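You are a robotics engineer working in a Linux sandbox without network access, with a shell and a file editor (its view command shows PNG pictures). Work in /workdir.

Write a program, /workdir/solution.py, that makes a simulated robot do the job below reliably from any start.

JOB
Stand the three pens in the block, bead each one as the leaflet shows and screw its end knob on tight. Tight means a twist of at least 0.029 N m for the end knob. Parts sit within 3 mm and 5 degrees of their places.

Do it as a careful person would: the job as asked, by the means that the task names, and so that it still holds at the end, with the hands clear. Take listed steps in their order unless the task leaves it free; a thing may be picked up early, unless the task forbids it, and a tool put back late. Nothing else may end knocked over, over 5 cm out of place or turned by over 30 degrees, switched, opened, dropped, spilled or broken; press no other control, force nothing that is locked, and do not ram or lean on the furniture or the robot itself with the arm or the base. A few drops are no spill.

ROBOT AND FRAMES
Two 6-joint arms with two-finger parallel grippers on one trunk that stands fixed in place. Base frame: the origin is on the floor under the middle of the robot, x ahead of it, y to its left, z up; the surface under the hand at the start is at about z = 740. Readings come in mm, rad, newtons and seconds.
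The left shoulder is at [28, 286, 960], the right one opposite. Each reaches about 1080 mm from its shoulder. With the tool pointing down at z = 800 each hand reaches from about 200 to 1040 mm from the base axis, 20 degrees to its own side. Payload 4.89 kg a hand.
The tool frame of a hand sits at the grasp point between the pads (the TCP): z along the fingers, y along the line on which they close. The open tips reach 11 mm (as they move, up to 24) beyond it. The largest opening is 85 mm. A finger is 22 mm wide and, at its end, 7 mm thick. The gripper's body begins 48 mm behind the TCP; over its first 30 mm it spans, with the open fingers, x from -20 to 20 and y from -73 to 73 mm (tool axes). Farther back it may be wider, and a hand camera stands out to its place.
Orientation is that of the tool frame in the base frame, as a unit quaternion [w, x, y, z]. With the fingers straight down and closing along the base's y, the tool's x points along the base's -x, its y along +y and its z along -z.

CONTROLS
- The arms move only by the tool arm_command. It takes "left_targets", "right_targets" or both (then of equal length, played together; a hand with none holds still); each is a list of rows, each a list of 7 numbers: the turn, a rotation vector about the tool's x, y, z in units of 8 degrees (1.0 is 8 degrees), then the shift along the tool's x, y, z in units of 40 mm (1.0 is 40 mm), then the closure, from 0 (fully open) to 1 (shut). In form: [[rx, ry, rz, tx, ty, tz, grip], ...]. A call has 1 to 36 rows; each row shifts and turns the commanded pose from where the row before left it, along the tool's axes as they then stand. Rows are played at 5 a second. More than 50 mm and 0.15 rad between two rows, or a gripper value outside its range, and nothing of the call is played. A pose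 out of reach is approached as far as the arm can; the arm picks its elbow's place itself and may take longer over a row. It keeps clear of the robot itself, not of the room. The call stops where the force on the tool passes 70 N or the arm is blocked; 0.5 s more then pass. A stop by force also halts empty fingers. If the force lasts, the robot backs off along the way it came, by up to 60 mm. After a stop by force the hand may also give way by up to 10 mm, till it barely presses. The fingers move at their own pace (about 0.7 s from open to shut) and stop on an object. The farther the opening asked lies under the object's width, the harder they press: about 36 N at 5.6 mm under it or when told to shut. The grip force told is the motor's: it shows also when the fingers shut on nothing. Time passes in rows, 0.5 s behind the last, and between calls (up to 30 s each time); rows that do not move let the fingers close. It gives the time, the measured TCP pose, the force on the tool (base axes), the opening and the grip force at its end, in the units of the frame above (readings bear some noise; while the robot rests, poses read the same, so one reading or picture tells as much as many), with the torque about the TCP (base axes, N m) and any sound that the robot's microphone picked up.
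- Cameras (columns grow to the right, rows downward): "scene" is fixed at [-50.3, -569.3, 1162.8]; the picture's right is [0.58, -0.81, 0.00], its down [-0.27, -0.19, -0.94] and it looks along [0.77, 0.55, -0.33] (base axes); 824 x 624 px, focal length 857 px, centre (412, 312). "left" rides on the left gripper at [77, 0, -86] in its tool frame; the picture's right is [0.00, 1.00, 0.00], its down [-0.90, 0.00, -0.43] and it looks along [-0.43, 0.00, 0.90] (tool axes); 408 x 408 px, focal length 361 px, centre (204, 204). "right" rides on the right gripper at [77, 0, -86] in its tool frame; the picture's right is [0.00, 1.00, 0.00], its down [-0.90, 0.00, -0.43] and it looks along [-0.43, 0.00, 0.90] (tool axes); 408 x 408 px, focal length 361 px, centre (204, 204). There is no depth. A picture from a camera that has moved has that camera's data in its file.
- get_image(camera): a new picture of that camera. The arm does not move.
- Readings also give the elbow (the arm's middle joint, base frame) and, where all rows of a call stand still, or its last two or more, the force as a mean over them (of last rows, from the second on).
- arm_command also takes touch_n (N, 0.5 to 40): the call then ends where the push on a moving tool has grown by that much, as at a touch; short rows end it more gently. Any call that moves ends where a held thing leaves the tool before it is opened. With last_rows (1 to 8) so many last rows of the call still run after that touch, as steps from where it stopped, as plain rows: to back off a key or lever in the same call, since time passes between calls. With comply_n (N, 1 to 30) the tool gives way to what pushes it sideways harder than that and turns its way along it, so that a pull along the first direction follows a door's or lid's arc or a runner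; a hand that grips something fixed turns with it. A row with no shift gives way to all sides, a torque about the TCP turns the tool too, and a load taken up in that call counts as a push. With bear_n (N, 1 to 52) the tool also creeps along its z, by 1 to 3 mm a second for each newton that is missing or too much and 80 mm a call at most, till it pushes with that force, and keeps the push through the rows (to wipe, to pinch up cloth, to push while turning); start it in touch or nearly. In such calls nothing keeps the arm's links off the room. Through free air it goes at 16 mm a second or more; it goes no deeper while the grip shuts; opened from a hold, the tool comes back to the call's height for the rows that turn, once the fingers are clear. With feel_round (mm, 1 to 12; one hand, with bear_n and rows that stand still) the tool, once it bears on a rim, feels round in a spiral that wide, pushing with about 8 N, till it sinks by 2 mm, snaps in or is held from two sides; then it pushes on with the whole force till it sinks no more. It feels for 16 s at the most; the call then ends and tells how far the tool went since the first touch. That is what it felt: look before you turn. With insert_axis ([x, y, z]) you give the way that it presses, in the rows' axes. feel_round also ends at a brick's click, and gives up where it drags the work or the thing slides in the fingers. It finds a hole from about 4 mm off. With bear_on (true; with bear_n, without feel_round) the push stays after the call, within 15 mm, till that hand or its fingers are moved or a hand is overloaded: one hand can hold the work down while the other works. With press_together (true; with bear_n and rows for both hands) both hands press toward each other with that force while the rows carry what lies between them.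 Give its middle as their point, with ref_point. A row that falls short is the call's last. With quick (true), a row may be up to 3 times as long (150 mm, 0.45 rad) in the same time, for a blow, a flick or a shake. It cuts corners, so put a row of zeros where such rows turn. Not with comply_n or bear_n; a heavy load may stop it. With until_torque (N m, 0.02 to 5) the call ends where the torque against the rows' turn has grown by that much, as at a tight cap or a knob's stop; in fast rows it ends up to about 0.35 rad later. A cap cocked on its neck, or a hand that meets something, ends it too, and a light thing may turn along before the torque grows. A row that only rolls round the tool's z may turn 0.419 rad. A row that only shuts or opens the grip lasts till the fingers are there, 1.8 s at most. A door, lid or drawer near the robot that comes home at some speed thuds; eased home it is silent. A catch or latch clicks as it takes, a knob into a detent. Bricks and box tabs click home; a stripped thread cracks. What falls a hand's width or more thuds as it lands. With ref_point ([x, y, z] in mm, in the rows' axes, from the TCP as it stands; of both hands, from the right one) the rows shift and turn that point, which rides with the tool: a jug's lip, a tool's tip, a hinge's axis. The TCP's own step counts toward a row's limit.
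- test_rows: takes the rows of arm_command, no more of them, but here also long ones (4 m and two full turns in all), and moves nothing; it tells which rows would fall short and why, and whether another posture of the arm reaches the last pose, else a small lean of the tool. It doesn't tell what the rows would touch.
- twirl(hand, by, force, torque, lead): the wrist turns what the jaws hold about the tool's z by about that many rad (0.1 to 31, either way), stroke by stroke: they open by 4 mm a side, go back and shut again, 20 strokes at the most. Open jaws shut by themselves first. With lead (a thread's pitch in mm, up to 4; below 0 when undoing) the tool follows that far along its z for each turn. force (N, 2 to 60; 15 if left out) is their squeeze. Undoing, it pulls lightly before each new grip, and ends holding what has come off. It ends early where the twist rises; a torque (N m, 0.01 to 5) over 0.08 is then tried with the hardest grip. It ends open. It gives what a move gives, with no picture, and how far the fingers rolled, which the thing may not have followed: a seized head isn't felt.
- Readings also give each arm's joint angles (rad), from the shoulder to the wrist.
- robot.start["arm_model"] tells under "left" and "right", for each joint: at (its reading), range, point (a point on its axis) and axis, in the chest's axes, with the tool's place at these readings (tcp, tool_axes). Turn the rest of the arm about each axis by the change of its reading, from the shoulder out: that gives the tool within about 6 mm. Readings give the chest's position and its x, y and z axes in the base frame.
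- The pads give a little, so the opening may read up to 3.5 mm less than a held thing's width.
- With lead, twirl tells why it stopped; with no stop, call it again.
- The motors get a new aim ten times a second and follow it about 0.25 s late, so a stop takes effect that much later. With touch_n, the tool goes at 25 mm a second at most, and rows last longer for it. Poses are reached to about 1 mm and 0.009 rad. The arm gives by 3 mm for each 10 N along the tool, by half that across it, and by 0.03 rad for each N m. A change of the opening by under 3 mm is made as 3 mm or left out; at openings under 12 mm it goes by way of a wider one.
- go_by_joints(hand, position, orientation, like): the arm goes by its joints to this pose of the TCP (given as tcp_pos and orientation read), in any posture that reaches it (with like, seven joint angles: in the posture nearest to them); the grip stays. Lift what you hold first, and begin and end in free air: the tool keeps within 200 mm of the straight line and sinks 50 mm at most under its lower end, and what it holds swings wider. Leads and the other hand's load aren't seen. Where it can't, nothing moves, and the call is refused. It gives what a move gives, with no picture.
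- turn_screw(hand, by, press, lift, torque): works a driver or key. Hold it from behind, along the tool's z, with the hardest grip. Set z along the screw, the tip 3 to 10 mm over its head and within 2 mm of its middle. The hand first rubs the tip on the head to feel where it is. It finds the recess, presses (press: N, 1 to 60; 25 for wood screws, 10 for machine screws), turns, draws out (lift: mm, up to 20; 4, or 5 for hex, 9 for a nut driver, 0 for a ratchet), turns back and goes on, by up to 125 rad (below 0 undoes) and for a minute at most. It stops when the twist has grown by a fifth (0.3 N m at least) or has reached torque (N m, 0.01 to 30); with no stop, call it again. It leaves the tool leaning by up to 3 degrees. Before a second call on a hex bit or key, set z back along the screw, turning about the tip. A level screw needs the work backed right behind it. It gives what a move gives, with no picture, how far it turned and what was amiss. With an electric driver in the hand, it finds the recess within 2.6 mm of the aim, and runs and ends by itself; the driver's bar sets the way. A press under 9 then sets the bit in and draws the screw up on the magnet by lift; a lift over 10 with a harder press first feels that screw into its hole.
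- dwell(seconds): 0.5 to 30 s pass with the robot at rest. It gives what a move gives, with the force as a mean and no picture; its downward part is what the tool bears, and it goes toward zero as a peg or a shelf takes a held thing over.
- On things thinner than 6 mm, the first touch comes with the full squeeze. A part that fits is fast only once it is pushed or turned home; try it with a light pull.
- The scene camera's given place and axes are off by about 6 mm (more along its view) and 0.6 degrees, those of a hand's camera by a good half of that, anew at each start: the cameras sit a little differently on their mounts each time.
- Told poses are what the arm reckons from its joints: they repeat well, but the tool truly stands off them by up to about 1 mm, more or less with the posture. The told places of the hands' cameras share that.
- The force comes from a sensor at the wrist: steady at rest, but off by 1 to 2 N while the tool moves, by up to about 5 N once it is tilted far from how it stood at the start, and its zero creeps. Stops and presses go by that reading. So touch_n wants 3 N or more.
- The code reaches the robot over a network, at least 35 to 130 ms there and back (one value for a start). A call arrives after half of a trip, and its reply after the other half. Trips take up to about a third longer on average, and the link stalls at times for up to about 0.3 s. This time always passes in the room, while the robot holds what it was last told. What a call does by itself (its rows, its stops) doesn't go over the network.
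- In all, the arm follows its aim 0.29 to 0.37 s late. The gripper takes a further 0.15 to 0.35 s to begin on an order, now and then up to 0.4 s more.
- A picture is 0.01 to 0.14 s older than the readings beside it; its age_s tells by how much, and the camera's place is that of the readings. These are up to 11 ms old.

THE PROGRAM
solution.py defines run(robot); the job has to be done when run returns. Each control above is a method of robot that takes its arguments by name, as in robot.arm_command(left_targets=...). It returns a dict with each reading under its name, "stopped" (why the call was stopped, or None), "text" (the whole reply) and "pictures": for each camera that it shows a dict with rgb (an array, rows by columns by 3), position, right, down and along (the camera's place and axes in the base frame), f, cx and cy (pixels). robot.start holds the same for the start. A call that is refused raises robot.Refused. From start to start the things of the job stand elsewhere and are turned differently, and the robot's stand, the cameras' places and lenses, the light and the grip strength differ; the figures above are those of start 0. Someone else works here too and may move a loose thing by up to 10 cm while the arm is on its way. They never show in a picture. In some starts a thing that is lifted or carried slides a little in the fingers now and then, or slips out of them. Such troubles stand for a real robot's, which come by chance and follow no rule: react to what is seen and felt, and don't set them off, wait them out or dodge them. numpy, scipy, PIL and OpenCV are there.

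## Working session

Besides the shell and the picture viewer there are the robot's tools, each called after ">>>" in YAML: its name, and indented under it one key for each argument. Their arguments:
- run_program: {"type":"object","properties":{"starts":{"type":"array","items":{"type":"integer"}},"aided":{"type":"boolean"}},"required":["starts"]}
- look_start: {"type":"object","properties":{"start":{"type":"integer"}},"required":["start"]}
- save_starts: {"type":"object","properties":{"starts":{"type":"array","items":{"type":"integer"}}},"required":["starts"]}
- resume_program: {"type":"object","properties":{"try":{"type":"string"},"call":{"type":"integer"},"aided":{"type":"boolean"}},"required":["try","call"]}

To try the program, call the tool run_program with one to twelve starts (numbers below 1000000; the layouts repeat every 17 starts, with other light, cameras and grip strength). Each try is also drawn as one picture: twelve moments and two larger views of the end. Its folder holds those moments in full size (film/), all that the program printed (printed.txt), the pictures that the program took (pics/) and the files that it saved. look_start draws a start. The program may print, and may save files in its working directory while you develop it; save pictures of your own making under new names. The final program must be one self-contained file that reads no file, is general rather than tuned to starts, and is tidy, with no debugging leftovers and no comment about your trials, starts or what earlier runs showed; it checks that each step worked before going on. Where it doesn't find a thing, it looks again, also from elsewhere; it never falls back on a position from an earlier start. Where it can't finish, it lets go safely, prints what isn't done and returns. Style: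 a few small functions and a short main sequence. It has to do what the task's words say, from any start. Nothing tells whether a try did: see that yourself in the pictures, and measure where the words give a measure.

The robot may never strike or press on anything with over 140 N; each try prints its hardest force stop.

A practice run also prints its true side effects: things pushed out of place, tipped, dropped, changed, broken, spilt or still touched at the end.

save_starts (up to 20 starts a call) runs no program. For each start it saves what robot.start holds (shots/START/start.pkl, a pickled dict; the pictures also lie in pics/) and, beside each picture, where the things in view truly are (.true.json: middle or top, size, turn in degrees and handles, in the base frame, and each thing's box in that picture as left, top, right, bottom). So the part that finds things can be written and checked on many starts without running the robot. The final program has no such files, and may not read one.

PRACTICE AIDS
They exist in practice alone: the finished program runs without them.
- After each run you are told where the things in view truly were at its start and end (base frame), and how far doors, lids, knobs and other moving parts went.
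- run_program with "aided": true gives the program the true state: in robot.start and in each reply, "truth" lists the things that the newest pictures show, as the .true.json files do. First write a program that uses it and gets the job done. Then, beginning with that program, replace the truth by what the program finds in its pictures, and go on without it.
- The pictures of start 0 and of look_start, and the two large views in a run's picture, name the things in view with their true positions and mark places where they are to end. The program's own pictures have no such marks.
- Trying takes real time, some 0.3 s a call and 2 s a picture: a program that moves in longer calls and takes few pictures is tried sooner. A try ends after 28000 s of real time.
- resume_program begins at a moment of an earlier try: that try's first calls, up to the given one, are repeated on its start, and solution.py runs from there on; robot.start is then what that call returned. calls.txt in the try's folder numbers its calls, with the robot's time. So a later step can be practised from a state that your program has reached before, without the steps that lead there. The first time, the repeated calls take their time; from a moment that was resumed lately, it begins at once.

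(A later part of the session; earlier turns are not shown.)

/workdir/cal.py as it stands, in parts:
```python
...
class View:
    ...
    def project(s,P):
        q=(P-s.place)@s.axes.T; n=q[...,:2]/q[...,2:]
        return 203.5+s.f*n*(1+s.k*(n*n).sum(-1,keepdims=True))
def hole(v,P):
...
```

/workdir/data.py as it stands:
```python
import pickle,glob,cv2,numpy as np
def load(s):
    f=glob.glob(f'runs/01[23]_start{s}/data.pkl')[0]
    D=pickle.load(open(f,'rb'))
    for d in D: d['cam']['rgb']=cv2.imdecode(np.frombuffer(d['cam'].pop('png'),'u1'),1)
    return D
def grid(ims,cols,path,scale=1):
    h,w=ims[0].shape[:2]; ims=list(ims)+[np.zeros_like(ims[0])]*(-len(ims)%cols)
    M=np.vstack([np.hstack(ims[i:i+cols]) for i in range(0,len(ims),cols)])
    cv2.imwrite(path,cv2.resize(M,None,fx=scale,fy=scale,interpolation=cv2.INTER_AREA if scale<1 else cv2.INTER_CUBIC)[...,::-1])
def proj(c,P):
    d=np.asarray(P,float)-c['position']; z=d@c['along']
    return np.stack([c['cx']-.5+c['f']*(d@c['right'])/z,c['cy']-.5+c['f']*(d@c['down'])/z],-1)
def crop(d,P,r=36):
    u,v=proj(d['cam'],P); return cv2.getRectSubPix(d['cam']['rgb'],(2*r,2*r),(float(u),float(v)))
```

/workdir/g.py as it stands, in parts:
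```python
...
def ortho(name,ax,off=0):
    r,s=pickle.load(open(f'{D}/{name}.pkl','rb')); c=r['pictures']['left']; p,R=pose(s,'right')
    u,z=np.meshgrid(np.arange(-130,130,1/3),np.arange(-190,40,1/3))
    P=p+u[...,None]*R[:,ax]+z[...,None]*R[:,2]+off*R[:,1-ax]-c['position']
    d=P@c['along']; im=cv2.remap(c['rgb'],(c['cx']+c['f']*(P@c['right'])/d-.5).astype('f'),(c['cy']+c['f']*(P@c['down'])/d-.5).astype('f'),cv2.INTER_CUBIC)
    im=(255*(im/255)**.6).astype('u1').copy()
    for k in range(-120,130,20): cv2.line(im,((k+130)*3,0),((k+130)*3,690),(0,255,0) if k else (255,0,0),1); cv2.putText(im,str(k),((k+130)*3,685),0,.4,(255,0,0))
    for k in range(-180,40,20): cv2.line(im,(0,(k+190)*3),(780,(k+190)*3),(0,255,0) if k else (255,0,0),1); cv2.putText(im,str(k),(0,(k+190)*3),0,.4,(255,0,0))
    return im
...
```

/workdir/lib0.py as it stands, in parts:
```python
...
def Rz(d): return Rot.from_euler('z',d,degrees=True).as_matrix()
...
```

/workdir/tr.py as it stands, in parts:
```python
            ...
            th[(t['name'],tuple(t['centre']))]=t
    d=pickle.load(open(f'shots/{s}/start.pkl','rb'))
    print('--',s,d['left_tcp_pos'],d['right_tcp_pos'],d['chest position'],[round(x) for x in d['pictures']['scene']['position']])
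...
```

View /workdir/start0/pics/000_scene.png

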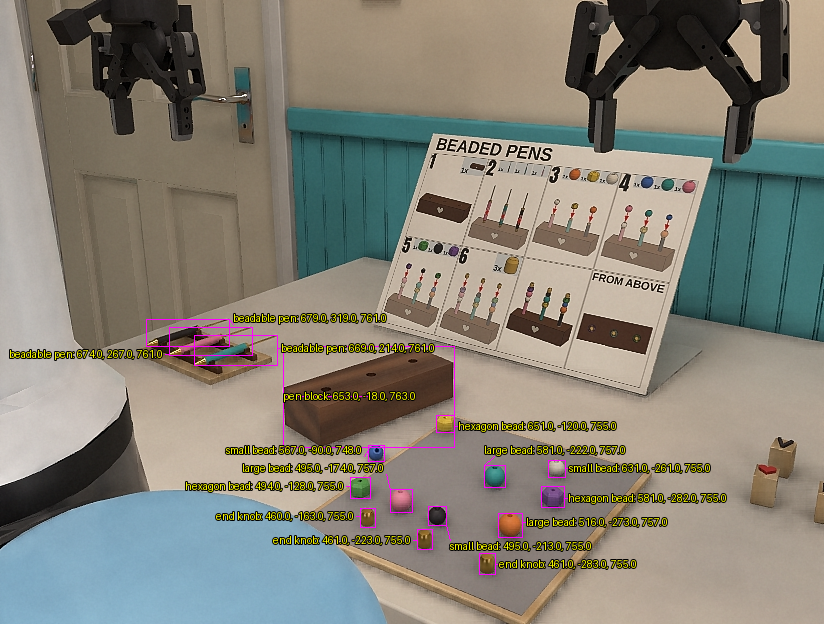

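```bash
cd /workdir && cat > a.py <<'E'
from data import *
ims=[]
for s in (0,1,3,10):
    D=load(s)
    ims+=[d['cam']['rgb'] for d in D if d['tag']=='over'][:4]
grid(ims,4,'v/a.png')
D=load(0)
print(D[0]['truth'])
print([ (d['tag'] if isinstance(d['tag'],str) else 'part') for d in D])
E
python a.py
```

```text
[{'name': 'pen block', 'centre': [653.0, -18.0, 763.0], 'size': [190.0, 71.0, 47.0], 'yaw': 166.0, 'tilt': 0, 'foot_top_z': [740.0, 787.0]}, {'name': 'beadable pen', 'centre': [674.0, 267.0, 761.0], 'size': [10.0, 10.0, 135.0], 'yaw': -95.0, 'tilt': 90, 'foot_top_z': [755.0, 767.0]}, {'name': 'small bead', 'centre': [631.0, -261.0, 755.0], 'size': [16.0, 16.0, 14.0], 'yaw': -70.0, 'tilt': 0, 'foot_top_z': [748.0, 762.0]}, {'name': 'large bead', 'centre': [495.0, -174.0, 757.0], 'size': [20.0, 20.0, 18.0], 'yaw': 115.0, 'tilt': 0, 'foot_top_z': [748.0, 766.0]}, {'name': 'hexagon bead', 'centre': [581.0, -282.0, 755.0], 'size': [20.0, 17.0, 14.0], 'yaw': 91.0, 'tilt': 0, 'foot_top_z': [748.0, 762.0]}, {'name': 'beadable pen', 'centre': [669.0, 214.0, 761.0], 'size': [10.0, 10.0, 135.0], 'yaw': -95.0, 'tilt': 90, 'foot_top_z': [755.0, 767.0]}, {'name': 'hexagon bead', 'centre': [651.0, -120.0, 755.0], 'size': [20.0, 17.0, 14.0], 'yaw': -128.0, 'tilt': 0, 'foot_top_z': [748.0, 762.0]}, {'name': 'large bead', 'centre': [581.0, -222.0, 757.0], 'size': [20.0, 20.0, 18.0], 'yaw': 91.0, 'tilt': 0, 'foot_top_z': [748.0, 766.0]}, {'name': 'small bead', 'centre': [495.0, -213.0, 755.0], 'size': [16.0, 16.0, 14.0], 'yaw': -108.0, 'tilt': 0, 'foot_top_z': [748.0, 762.0]}, {'name': 'beadable pen', 'centre': [679.0, 319.0, 761.0], 'size': [10.0, 10.0, 135.0], 'yaw': -95.0, 'tilt': 90, 'foot_top_z': [755.0, 767.0]}, {'name': 'large bead', 'centre': [516.0, -273.0, 757.0], 'size':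 [20.0, 20.0, 18.0], 'yaw': 33.0, 'tilt': 0, 'foot_top_z': [748.0, 766.0]}, {'name': 'small bead', 'centre': [567.0, -90.0, 748.0], 'size': [16.0, 16.0, 14.0], 'yaw': 106.0, 'tilt': 138, 'foot_top_z': [735.0, 761.0]}, {'name': 'hexagon bead', 'centre': [494.0, -128.0, 755.0], 'size': [20.0, 17.0, 14.0], 'yaw': -160.0, 'tilt': 0, 'foot_top_z': [748.0, 762.0]}, {'name': 'end knob', 'centre': [460.0, -163.0, 755.0], 'size': [12.0, 12.0, 14.0], 'yaw': 91.0, 'tilt': 0, 'foot_top_z': [748.0, 762.0]}, {'name': 'end knob', 'centre': [461.0, -223.0, 755.0], 'size': [12.0, 12.0, 14.0], 'yaw': 91.0, 'tilt': 0, 'foot_top_z': [748.0, 762.0]}, {'name': 'end knob', 'centre': [461.0, -283.0, 755.0], 'size': [12.0, 12.0, 14.0], 'yaw': 91.0, 'tilt': 0, 'foot_top_z': [748.0, 762.0]}]
['over', 'over', 'over', 'over', 'part', 'part', 'part', 'part', 'part', 'part', 'part', 'part', 'part', 'part', 'part', 'part', 'part', 'part', 'part', 'part', 'part', 'part', 'part', 'part', 'part', 'part', 'part', 'part', 'calib', 'calib', 'calib', 'calib', 'calib', 'calib', 'calib', 'calib', 'calib', 'calib', 'calib', 'calib', 'calib', 'calib', 'calib', 'calib', 'calib', 'calib', 'pens', 'pens', 'leaflet']
```

View /workdir/v/a.png

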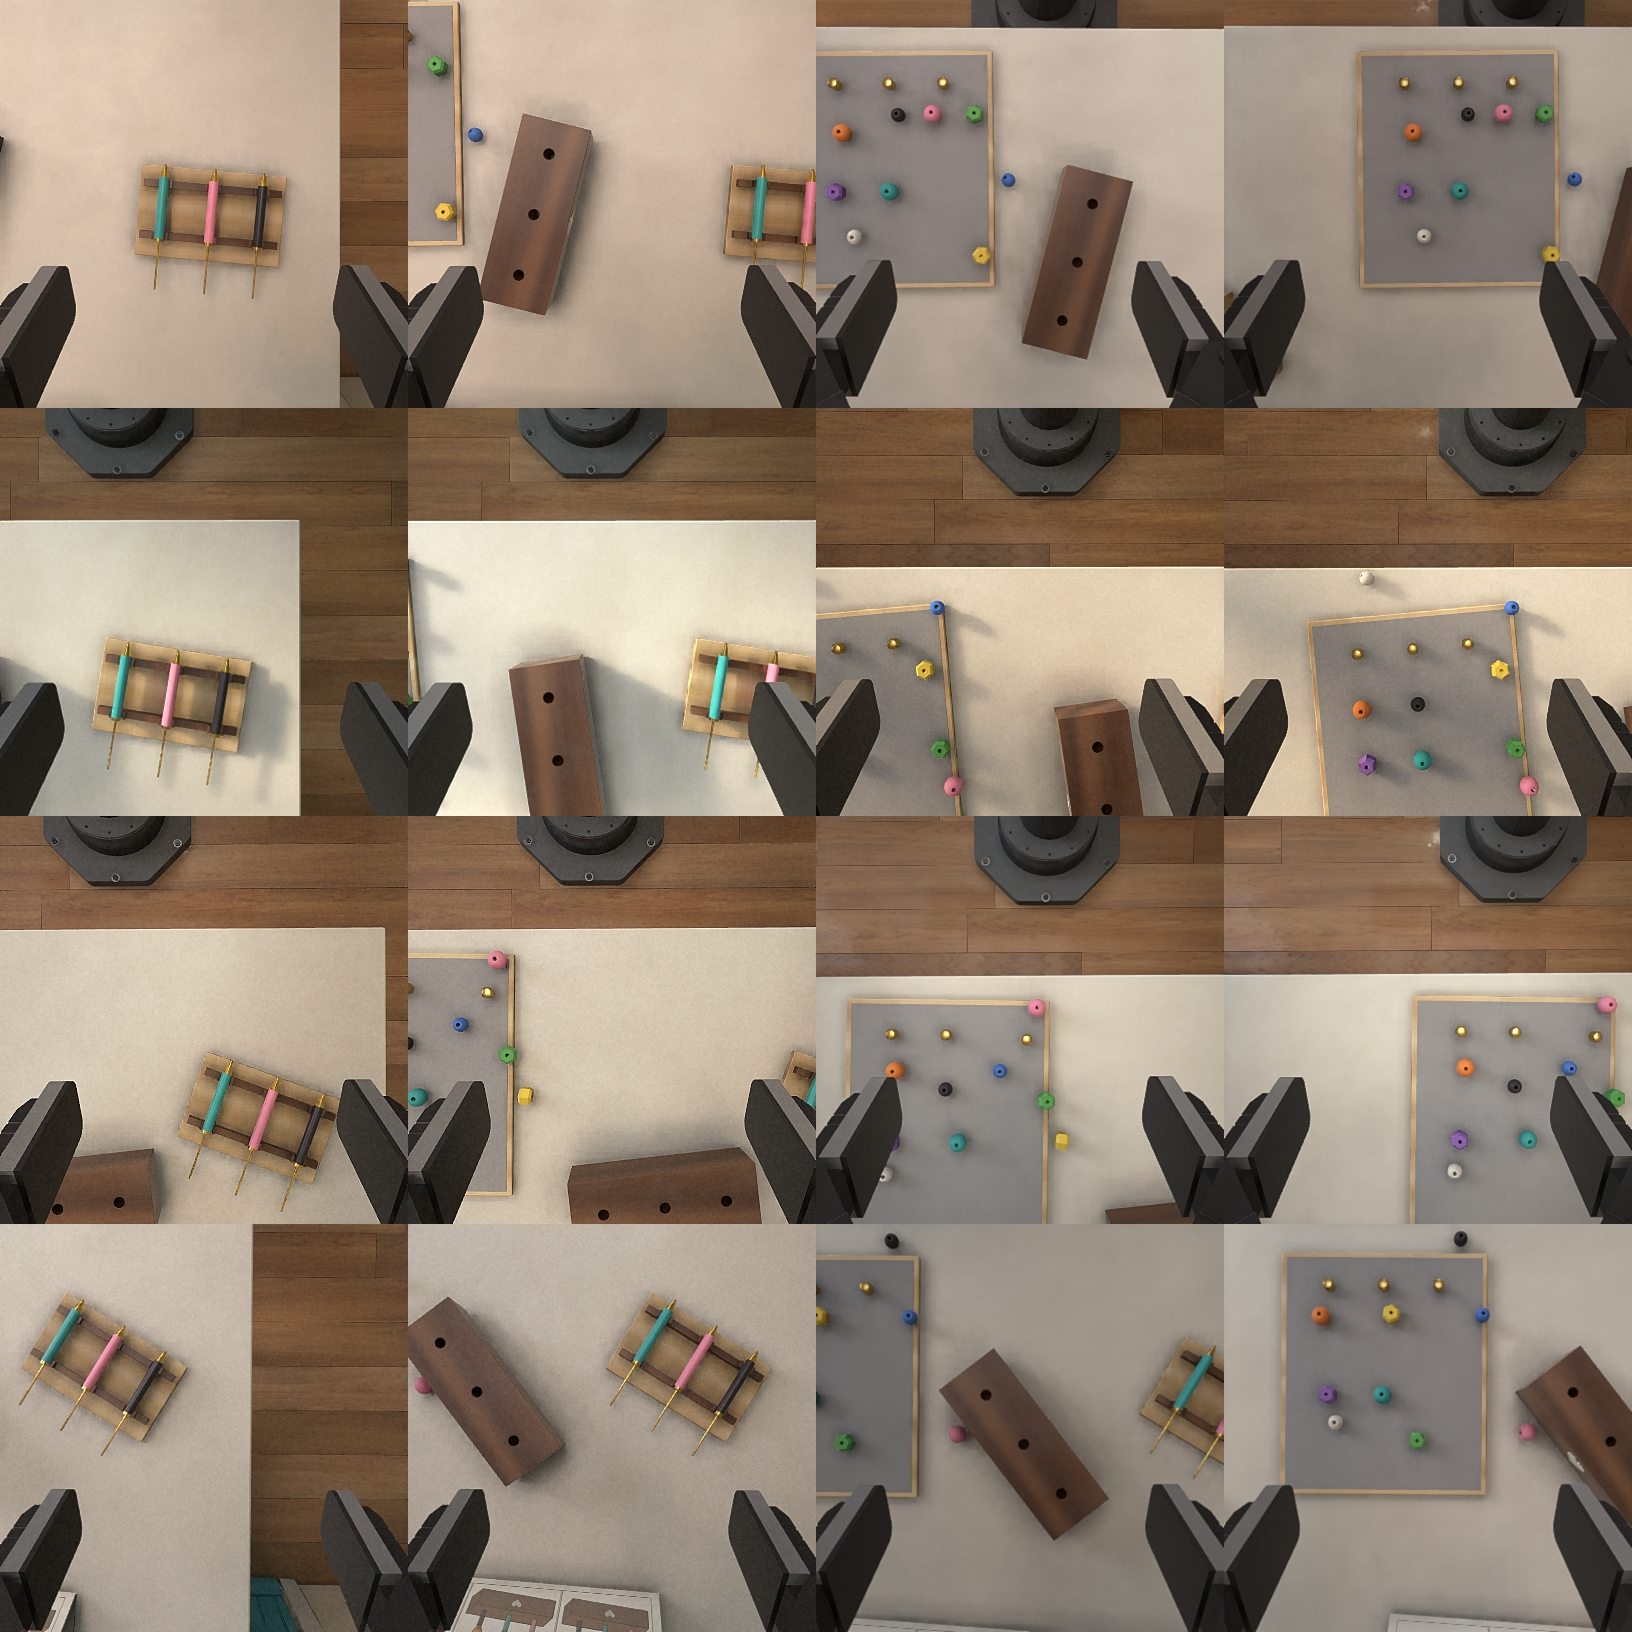

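```bash
cd /workdir && cat > a.py <<'E'
from data import *
from scipy.ndimage import map_coordinates
for s in (0,1,3,5,7,9,11,16):
    D=load(s); o=[]
    for d in D[:4]:
        g=cv2.GaussianBlur(d['cam']['rgb'][...,2].astype('f'),(0,0),.8)
        # the table's front edge: dark above, light below
        dg=np.diff(g,axis=0); row=np.median(dg,axis=1)[5:200].argmax()+5
        if np.median(dg[row])<8: continue
        seg=np.maximum(dg[row-5:row+6],0)**2; y=(seg*np.arange(-5,6)[:,None]).sum(0)/(seg.sum(0)+1e-9)+row+.5
        ok=seg.max(0)>60; x=np.arange(408)-203.5
        for _ in range(3):
            p=np.polyfit(x[ok],y[ok],2); ok&=abs(np.polyval(p,x)-y)<.5
        f=d['cam']['f']; o.append(f"{d['hand'][0]} row {row} f {f:.1f} k {100*p[0]*f*f/(p[2]-203.5):.2f}% n{ok.sum()}")
    print(s,o)
print({k:v for k,v in D[0]['cam'].items() if k!='rgb'})
E
python a.py
```

```text
0 ['r row 27 f 361.2 k 0.24% n408', 'r row 25 f 361.2 k 0.31% n408']
1 ['l row 111 f 361.2 k -0.87% n300', 'l row 112 f 361.2 k 0.86% n408', 'r row 158 f 361.2 k -0.28% n408', 'r row 159 f 361.2 k 0.77% n406']
3 ['l row 112 f 361.2 k -0.10% n385', 'l row 112 f 361.2 k -0.07% n408', 'r row 159 f 361.2 k -0.68% n408', 'r row 157 f 361.2 k -0.03% n408']
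5 ['l row 66 f 361.2 k -0.44% n383', 'l row 66 f 361.2 k 0.04% n407', 'r row 112 f 361.2 k -0.35% n408', 'r row 113 f 361.2 k 0.21% n408']
7 ['l row 70 f 361.2 k -0.67% n340', 'l row 69 f 361.2 k -0.06% n408', 'r row 109 f 361.2 k -0.30% n408', 'r row 108 f 361.2 k 0.11% n408']
9 ['l row 21 f 361.2 k -0.78% n253', 'l row 21 f 361.2 k -0.08% n408', 'r row 66 f 361.2 k -0.20% n408', 'r row 67 f 361.2 k 0.15% n408']
11 ['l row 70 f 361.2 k -1.75% n254', 'l row 69 f 361.2 k -0.29% n408', 'r row 110 f 361.2 k -0.34% n408', 'r row 110 f 361.2 k 0.18% n408']
16 ['l row 113 f 361.2 k 0.53% n300', 'l row 112 f 361.2 k 0.41% n408', 'r row 158 f 361.2 k -0.97% n408', 'r row 157 f 361.2 k 0.82% n408']
{'position': array([ 641. ,  260.4, 1149.6]), 'right': array([ 0.0018,  1.    , -0.0068]), 'down': array([ 1.    , -0.0017,  0.0089]), 'along': array([ 0.0089, -0.0068, -1.    ]), 'f': 361.2, 'cx': 204.0, 'cy': 204.0, 'age_s': 0.04}
```

```bash
cd /workdir && cat > a.py <<'E'
from cal import *
for s in range(17):
    D=load(s); blk=[t for d in D for t in d['truth'] if t['name']=='pen block'][0]
    def holes(x): return x[:3]+np.outer([-1,0,1],Rz(x[3])@[x[4],0,0])
    x0=np.array([*blk['centre'][:2],787,blk['yaw'],60])
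    for h in('left','right'):
        obs=[]
        for d in D:
            if d['hand']==h and d['tag'] in('calib','over'):
                for k,P in enumerate(holes(x0)):
                    o=hole(View(d['cam']),P)
                    if o: obs.append((d['cam'],k,*o))
        def f(x):
            fix=np.r_[x[5:],0]
            return np.concatenate([View(c,fix).project(holes(x)[k])-uv for c,k,uv,r in obs])
        a=least_squares(f,np.r_[x0,np.zeros(7)],loss='soft_l1',f_scale=.3)
        sd=np.sqrt(np.diag(np.linalg.inv(a.jac.T@a.jac)))*a.fun.std()
        print(s,h[0],len(obs),'rms %.2f'%(a.fun.std()),'blk',np.round(a.x[:5]-x0,1),'rot',np.round(a.x[5:8]*.573,2),'t',np.round(a.x[8:11],1),'f %.1f'%a.x[11],'sd',np.round(sd[[2,4,8,9,10,11]],1))
E
python a.py
```

```text
0 l 30 rms 0.19 blk [ 0.3 -0.2 -0.4 -0.3  1.5] rot [ 0.17 -0.14 -0.23] t [-0.5 -0.1  4.7] f 0.6 sd [0.1 0.2 0.2 0.2 0.9 0.3]
0 r 30 rms 0.19 blk [-0.4  0.2  0.6 -0.1  2.4] rot [ 0.22 -0.08  0.43] t [ 1.5 -0.6 -7.2] f -0.8 sd [0.1 0.2 0.2 0.2 0.9 0.3]
1 l 26 rms 0.13 blk [ 0.5  1.5 -0.   0.3  2. ] rot [-0.25  0.27 -0.1 ] t [ 1.5  0.2 12.2] f -0.2 sd [0.1 0.1 0.1 0.1 0.7 0.2]
1 r 25 rms 0.25 blk [-0.8  1.1  0.1  0.4  2. ] rot [-0.34  0.19 -0.1 ] t [ 4.2 -0.6  5.3] f -0.1 sd [0.2 0.2 0.3 0.3 1.6 0.5]
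2 l 32 rms 0.16 blk [-0.1 -0.1 -0.3 -0.2  2. ] rot [-0.41 -0.12  0.14] t [-2.   2.3 -6. ] f 0.1 sd [0.1 0.1 0.1 0.1 0.7 0.2]
2 r 29 rms 0.25 blk [-0.6 -0.9  0.4 -0.2  1.9] rot [-0.22 -0.03  0.03] t [-3.8  4.3  2. ] f -0.1 sd [0.2 0.2 0.3 0.3 1.5 0.5]
3 l 26 rms 0.13 blk [-1.1 -0.1 -0.8  0.   2. ] rot [-0.08 -0.15 -0.26] t [-2.   0.7  2.6] f -0.0 sd [0.1 0.1 0.1 0.1 0.8 0.2]
3 r 6 rms 0.01 blk [ -0.   -0.1  24.3  -0.3 -20.5] rot [-0.05  0.3  -0.4 ] t [ 0.1 17.6 60. ] f 1.3 sd [9.80887e+04 8.16000e+01 5.09900e+03 7.57429e+04 6.20295e+04 4.00000e-01]
4 l 32 rms 0.13 blk [-0.6 -0.9 -0.2  0.2  1.9] rot [0.13 0.08 0.15] t [-1.3 -3.6  5.4] f 0.4 sd [0.1 0.1 0.1 0.1 0.5 0.2]
4 r 28 rms 0.16 blk [ 0.5 -1.2  1.7  0.1  2.1] rot [ 0.    0.12 -0.12] t [-0.9 -0.6  3.3] f 0.0 sd [0.1 0.1 0.2 0.2 0.9 0.3]
5 l 30 rms 0.22 blk [ 0.2 -1.  -0.7  0.2  2.5] rot [0.   0.05 0.26] t [2.2 0.2 3.2] f -1.0 sd [0.1 0.2 0.2 0.2 1.  0.3]
5 r 24 rms 0.27 blk [ 0.1  0.5 -0.1  0.   3.8] rot [-0.16 -0.22 -0.32] t [-4.9  1.5 -4.2] f -2.9 sd [0.2 1.2 0.4 0.3 2.2 1.5]
6 l 30 rms 0.17 blk [ 0.1  1.2 -0.4  0.4  2.2] rot [-0.03  0.01 -0.03] t [-1.7 -1.2  0.8] f -0.5 sd [0.1 0.2 0.2 0.2 0.8 0.3]
6 r 30 rms 0.26 blk [-0.   0.5  1.7  0.4  2.4] rot [-0.19 -0.1  -0.06] t [ 1.9 -1.7 -4.5] f -0.8 sd [0.2 0.2 0.3 0.3 1.4 0.4]
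7 l 30 rms 0.11 blk [-1.2 -1.6 -1.2 -0.2  2. ] rot [-0.07 -0.01  0.19] t [ 0.2 -2.4  4.2] f -0.0 sd [0.1 0.1 0.1 0.1 0.5 0.2]
7 r 24 rms 0.13 blk [-0.3 -1.5  0.9 -0.2  2.8] rot [-0.02 -0.29  0.34] t [-1.1  3.   3.5] f -0.7 sd [0.1 0.4 0.1 0.2 1.  0.6]
8 l 30 rms 0.26 blk [-0.3 -0.  -0.5  0.3  1.6] rot [ 0.21 -0.06 -0.11] t [ 1.5  1.5 -2.2] f 0.9 sd [0.2 0.2 0.3 0.2 1.2 0.4]
8 r 30 rms 0.20 blk [ 0.3 -1.3  0.6  0.5  2.4] rot [0.14 0.37 0.42] t [-0.2 -0.3 -6.6] f -0.3 sd [0.1 0.3 0.2 0.2 1.  0.5]
9 l 30 rms 0.17 blk [-1.6 -0.7 -1.  -0.4  1.8] rot [0.2  0.12 0.17] t [ 0.4 -0.8  5.3] f 0.2 sd [0.1 0.1 0.2 0.2 0.8 0.3]
9 r 30 rms 0.18 blk [-0.1 -1.4  1.  -0.6  1.9] rot [ 0.22  0.04 -0.17] t [ 1.5  0.1 -2.3] f 0.0 sd [0.1 0.2 0.2 0.2 0.9 0.3]
10 l 30 rms 0.19 blk [ 0.7 -0.7  0.1  0.1  2.1] rot [ 0.4  -0.08  0.39] t [ 0.4 -1.8 -5.7] f -0.1 sd [0.1 0.1 0.2 0.2 0.9 0.3]
10 r 32 rms 0.23 blk [0.1 0.6 0.5 0.  2.1] rot [-0.42  0.32 -0.25] t [1.4 2.5 1.2] f 0.1 sd [0.1 0.1 0.2 0.2 1.1 0.4]
11 l 26 rms 0.15 blk [ 0.3 -0.2 -0.9  0.5  1.9] rot [0.23 0.22 0.1 ] t [ 0.7 -2.3 -0.3] f -0.1 sd [0.1 0.1 0.2 0.2 0.7 0.2]
11 r 30 rms 0.17 blk [ 1.1 -0.1  0.9  0.4  2. ] rot [-0.01  0.16 -0.22] t [-0.1  1.5  2.5] f 0.2 sd [0.1 0.1 0.2 0.2 0.8 0.3]
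12 l 30 rms 0.15 blk [ 0.1  0.8 -0.2 -0.4  1.9] rot [-0.01  0.37  0.18] t [ 1.4 -1.2  4.8] f 0.1 sd [0.1 0.2 0.1 0.1 0.6 0.3]
12 r 29 rms 0.22 blk [-0.5  0.1  0.5 -0.4  1.9] rot [0.4  0.25 0.14] t [-0.7 -5.3 -3.8] f 0.4 sd [0.1 0.2 0.3 0.2 1.3 0.4]
13 l 32 rms 0.20 blk [ 0.1 -1.7 -0.8 -0.4  1.9] rot [0.3  0.19 0.31] t [ 1.   2.1 -0.4] f -0.1 sd [0.1 0.1 0.2 0.2 0.9 0.3]
13 r 28 rms 0.10 blk [ 0.9 -0.8  1.5 -0.4  2. ] rot [-0.1   0.21  0.04] t [-4.3 -3.7 -4.1] f 0.1 sd [0.1 0.1 0.1 0.1 0.5 0.2]
14 l 32 rms 0.12 blk [ 0.7  0.8 -0.1  0.   2. ] rot [-0.54 -0.07 -0.27] t [-2.1  5.2  2.7] f 0.1 sd [0.1 0.1 0.1 0.1 0.5 0.1]
14 r 24 rms 0.16 blk [-1.4  0.8  0.4  0.1  2.6] rot [-0.03  0.52 -0.46] t [ 2.3  1.6 -2.2] f -1.2 sd [0.1 0.5 0.2 0.2 1.2 0.7]
15 l 29 rms 0.24 blk [ 0.6 -0.7  0.1 -0.4  2.6] rot [-0.12  0.05 -0.04] t [0.1 1.8 0.3] f -0.7 sd [0.2 0.3 0.2 0.3 1.2 0.5]
15 r 24 rms 0.14 blk [ 0.5 -0.5  0.4 -0.6  2.5] rot [ 0.05 -0.14 -0.22] t [ 1.8 -1.1 -2.4] f -0.3 sd [0.1 0.5 0.2 0.2 1.1 0.7]
16 l 25 rms 0.17 blk [ 0.8 -0.8 -0.2  0.4  2. ] rot [-0.08 -0.13 -0.1 ] t [-2.5 -2.   5.8] f -0.3 sd [0.1 0.2 0.2 0.2 1.  0.3]
16 r 29 rms 0.20 blk [0.4 0.8 0.7 0.5 2. ] rot [-0.08 -0.32  0.13] t [ 1.2 -1.4  2.1] f -0.3 sd [0.1 0.1 0.2 0.2 1.1 0.4]
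```

```bash
cd /workdir && cat > a.py <<'E'
from data import *
import pickle
def ortho(c,z,x0=300,x1=1300,y0=-600,y1=600,st=3):
    X,Y=np.meshgrid(np.arange(x1,x0,-st),np.arange(y1,y0,-st),indexing='ij')
    uv=proj(c,np.stack([X,Y,X*0+z],-1)).astype('f')
    return cv2.remap(c['rgb'],uv[...,0],uv[...,1],cv2.INTER_LINEAR)
ims=[]
for s in range(17):
    c=pickle.load(open(f'shots/{s}/start.pkl','rb'))['pictures']['scene']
    im=ortho(c,740).copy()
    for x in range(400,1300,100): cv2.line(im,(0,(1300-x)//3),(8,(1300-x)//3),(255,0,0),1); cv2.putText(im,str(x),(8,(1300-x)//3+3),0,.3,(255,0,0))
    cv2.putText(im,str(s),(370,20),0,.6,(0,255,0))
    ims.append(im)
grid(ims,5,'v/a.png')
E
python a.py
```

```text
(no output)
```

View /workdir/v/a.png

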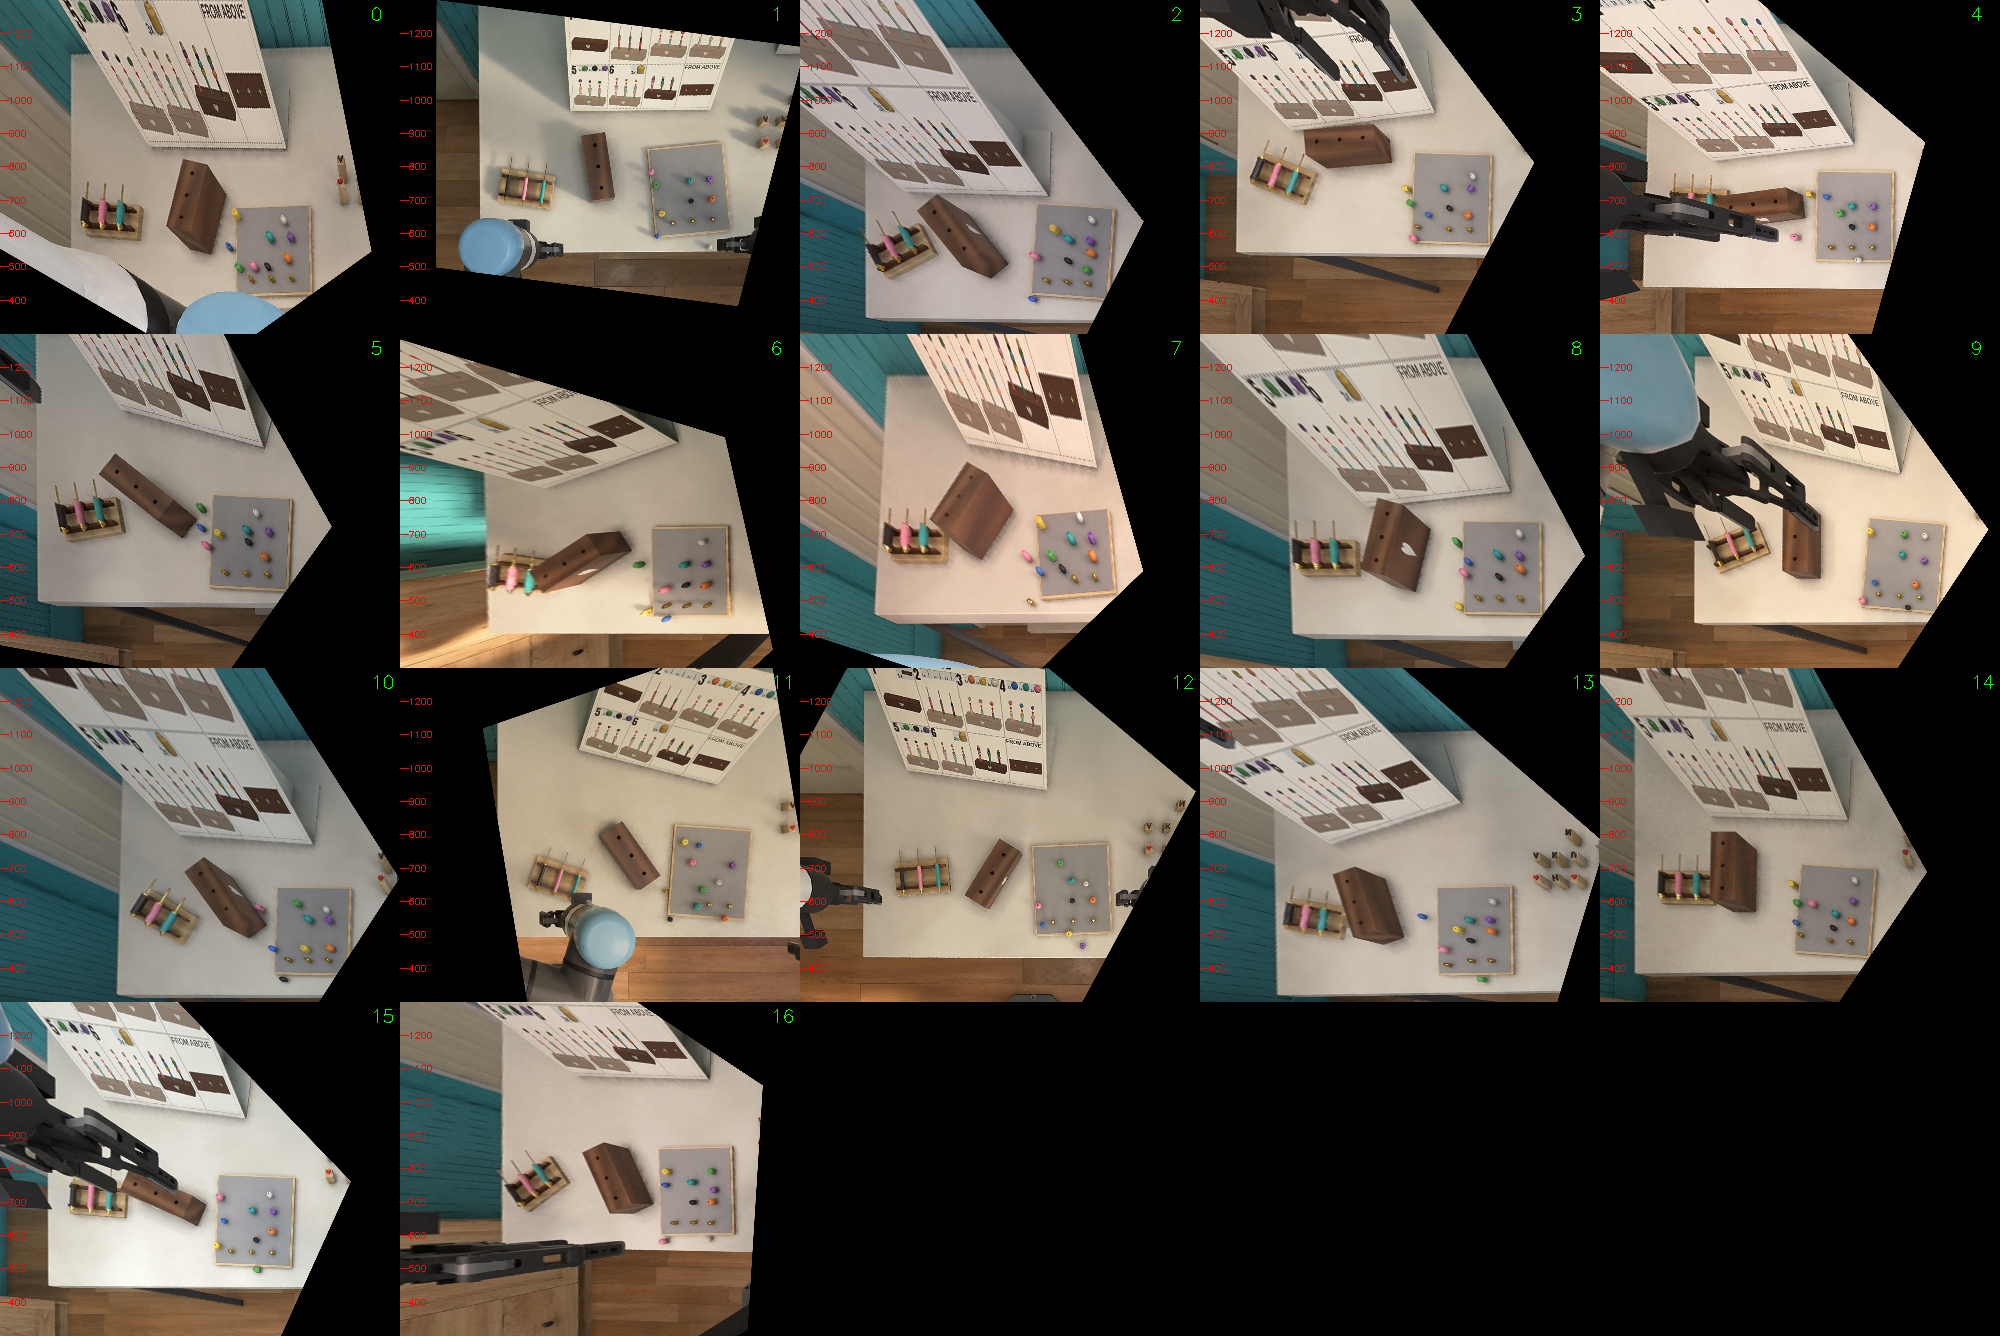

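```bash
cd /workdir && cat > a.py <<'E'
from data import *
ims=[]
for s in range(17):
    D=load(s)
    for d in D:
        if d['tag'][0]=='part':
            t=d['tag'][1]
            if (t['tilt'] and t['tilt']!=180) or (s==0 and t['centre'][0]<500) :
                im=cv2.resize(crop(d,t['centre'],32),None,fx=2.4,fy=2.4,interpolation=cv2.INTER_CUBIC)
                cv2.putText(im,f"{s} T{t['tilt']}",(2,12),0,.45,(255,0,0)); ims.append(im)
grid(ims,10,'v/a.png')
E
python a.py
```

```text
(no output)
```

View /workdir/v/a.png

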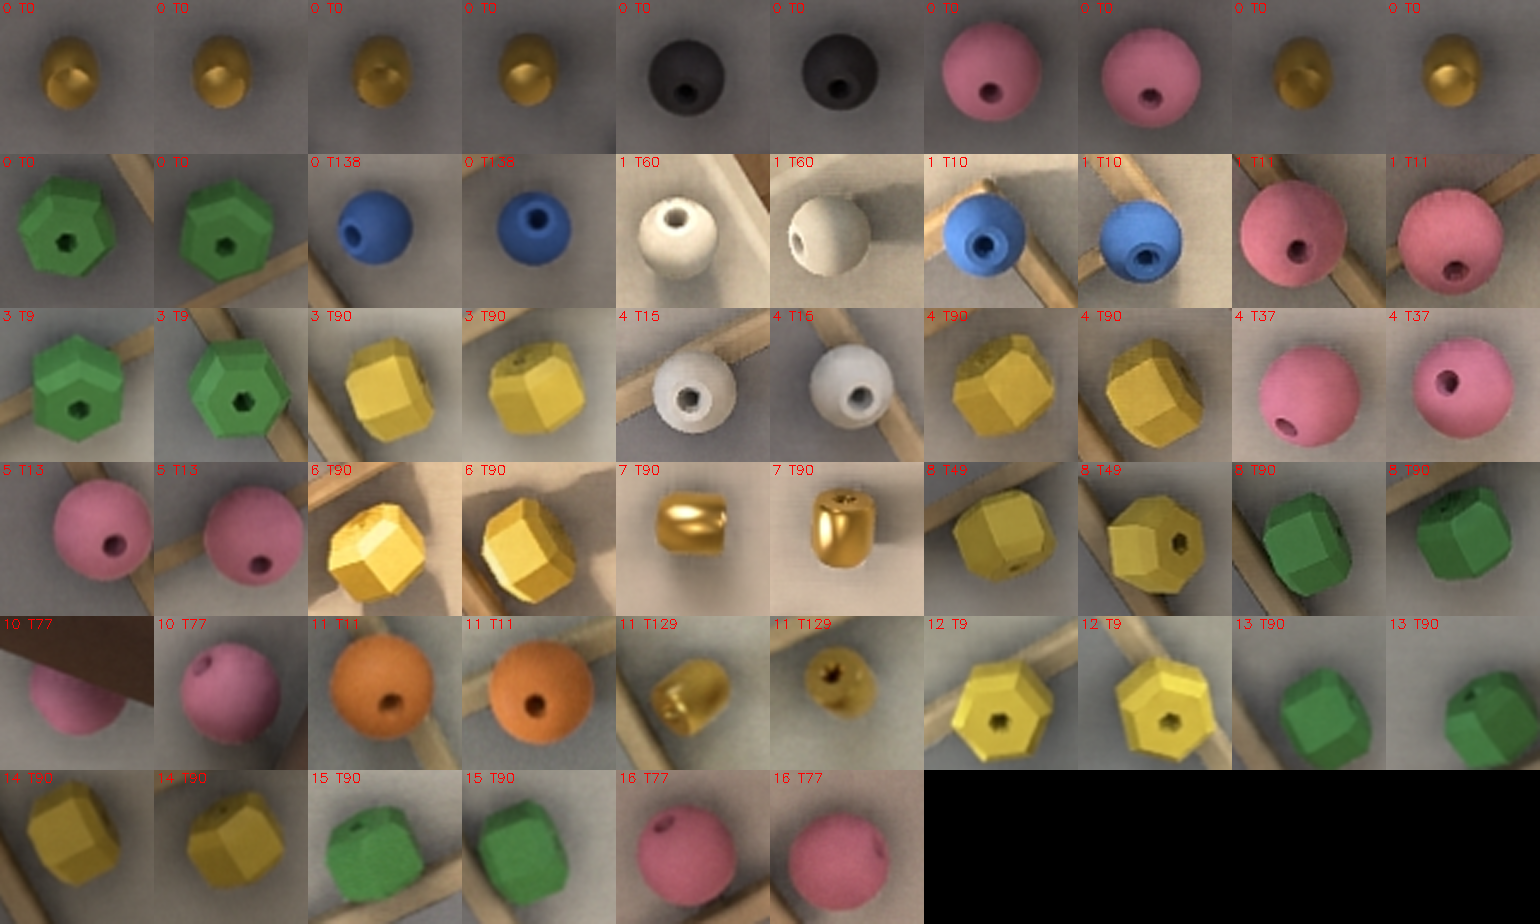

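```bash
cd /workdir && cat > a.py <<'E'
from data import *
rows=[]
def feat(rgb):
    L=np.log(rgb.astype('f')+12); r,g,b=np.moveaxis(L,-1,0)
    F=np.stack([(r+g+b)/3,r-g,(r+g)/2-b],-1)
    f=F[::4,::4].reshape(-1,3); f=f[(np.hypot(f[:,1],f[:,2])<.4)&(f[:,0]>4.2)]
    return F-np.median(f,0)
for s in range(17):
    D=load(s)
    for d in D:
        if d['tag']=='over' or d['tag'][0]=='part':
            F=feat(d['cam']['rgb'])
            for t in d['truth']:
                if 'block' in t['name']: continue
                c=np.array(t['centre'])
                if 'pen' in t['name']:
                    a=np.radians(t['yaw']+90); c=c-18*np.array([np.cos(a),np.sin(a),0])
                u,v=proj(d['cam'],c)
                if not(15<u<393 and 15<v<393) or (v>240 and abs(u-204)>90): continue
                r=max(2,int(.4*t['size'][0]*.8*361/np.linalg.norm(c-d['cam']['position'])))
                m=np.median(F[int(v+.5)-r:int(v+.5)+r+1,int(u+.5)-r:int(u+.5)+r+1].reshape(-1,3),0)
                rows.append((t['name'],s,d['tag']=='over',*m))
im=np.full((1000,1500,3),255,'u1')
col={'small bead':(255,0,0),'large bead':(0,160,0),'hexagon bead':(0,0,255),'end knob':(0,0,0),'beadable pen':(255,0,255)}
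for n,s,o,l,a,b in rows:
    cv2.circle(im,(int(500+a*330),int(560-b*330)),2,col[n],-1 if o else 1)
    cv2.circle(im,(int(1300+l*200),int(560-b*330)),2,col[n],-1 if o else 1)
for k in(-1,0,1):
    cv2.line(im,(500+k*330,0),(500+k*330,999),(200,200,200)); cv2.line(im,(0,560+k*330),(1499,560+k*330),(200,200,200)); cv2.line(im,(1300+k*200,0),(1300+k*200,999),(200,200,200))
cv2.imwrite('v/a.png',im[...,::-1])
E
python a.py
```

```text
(no output)
```

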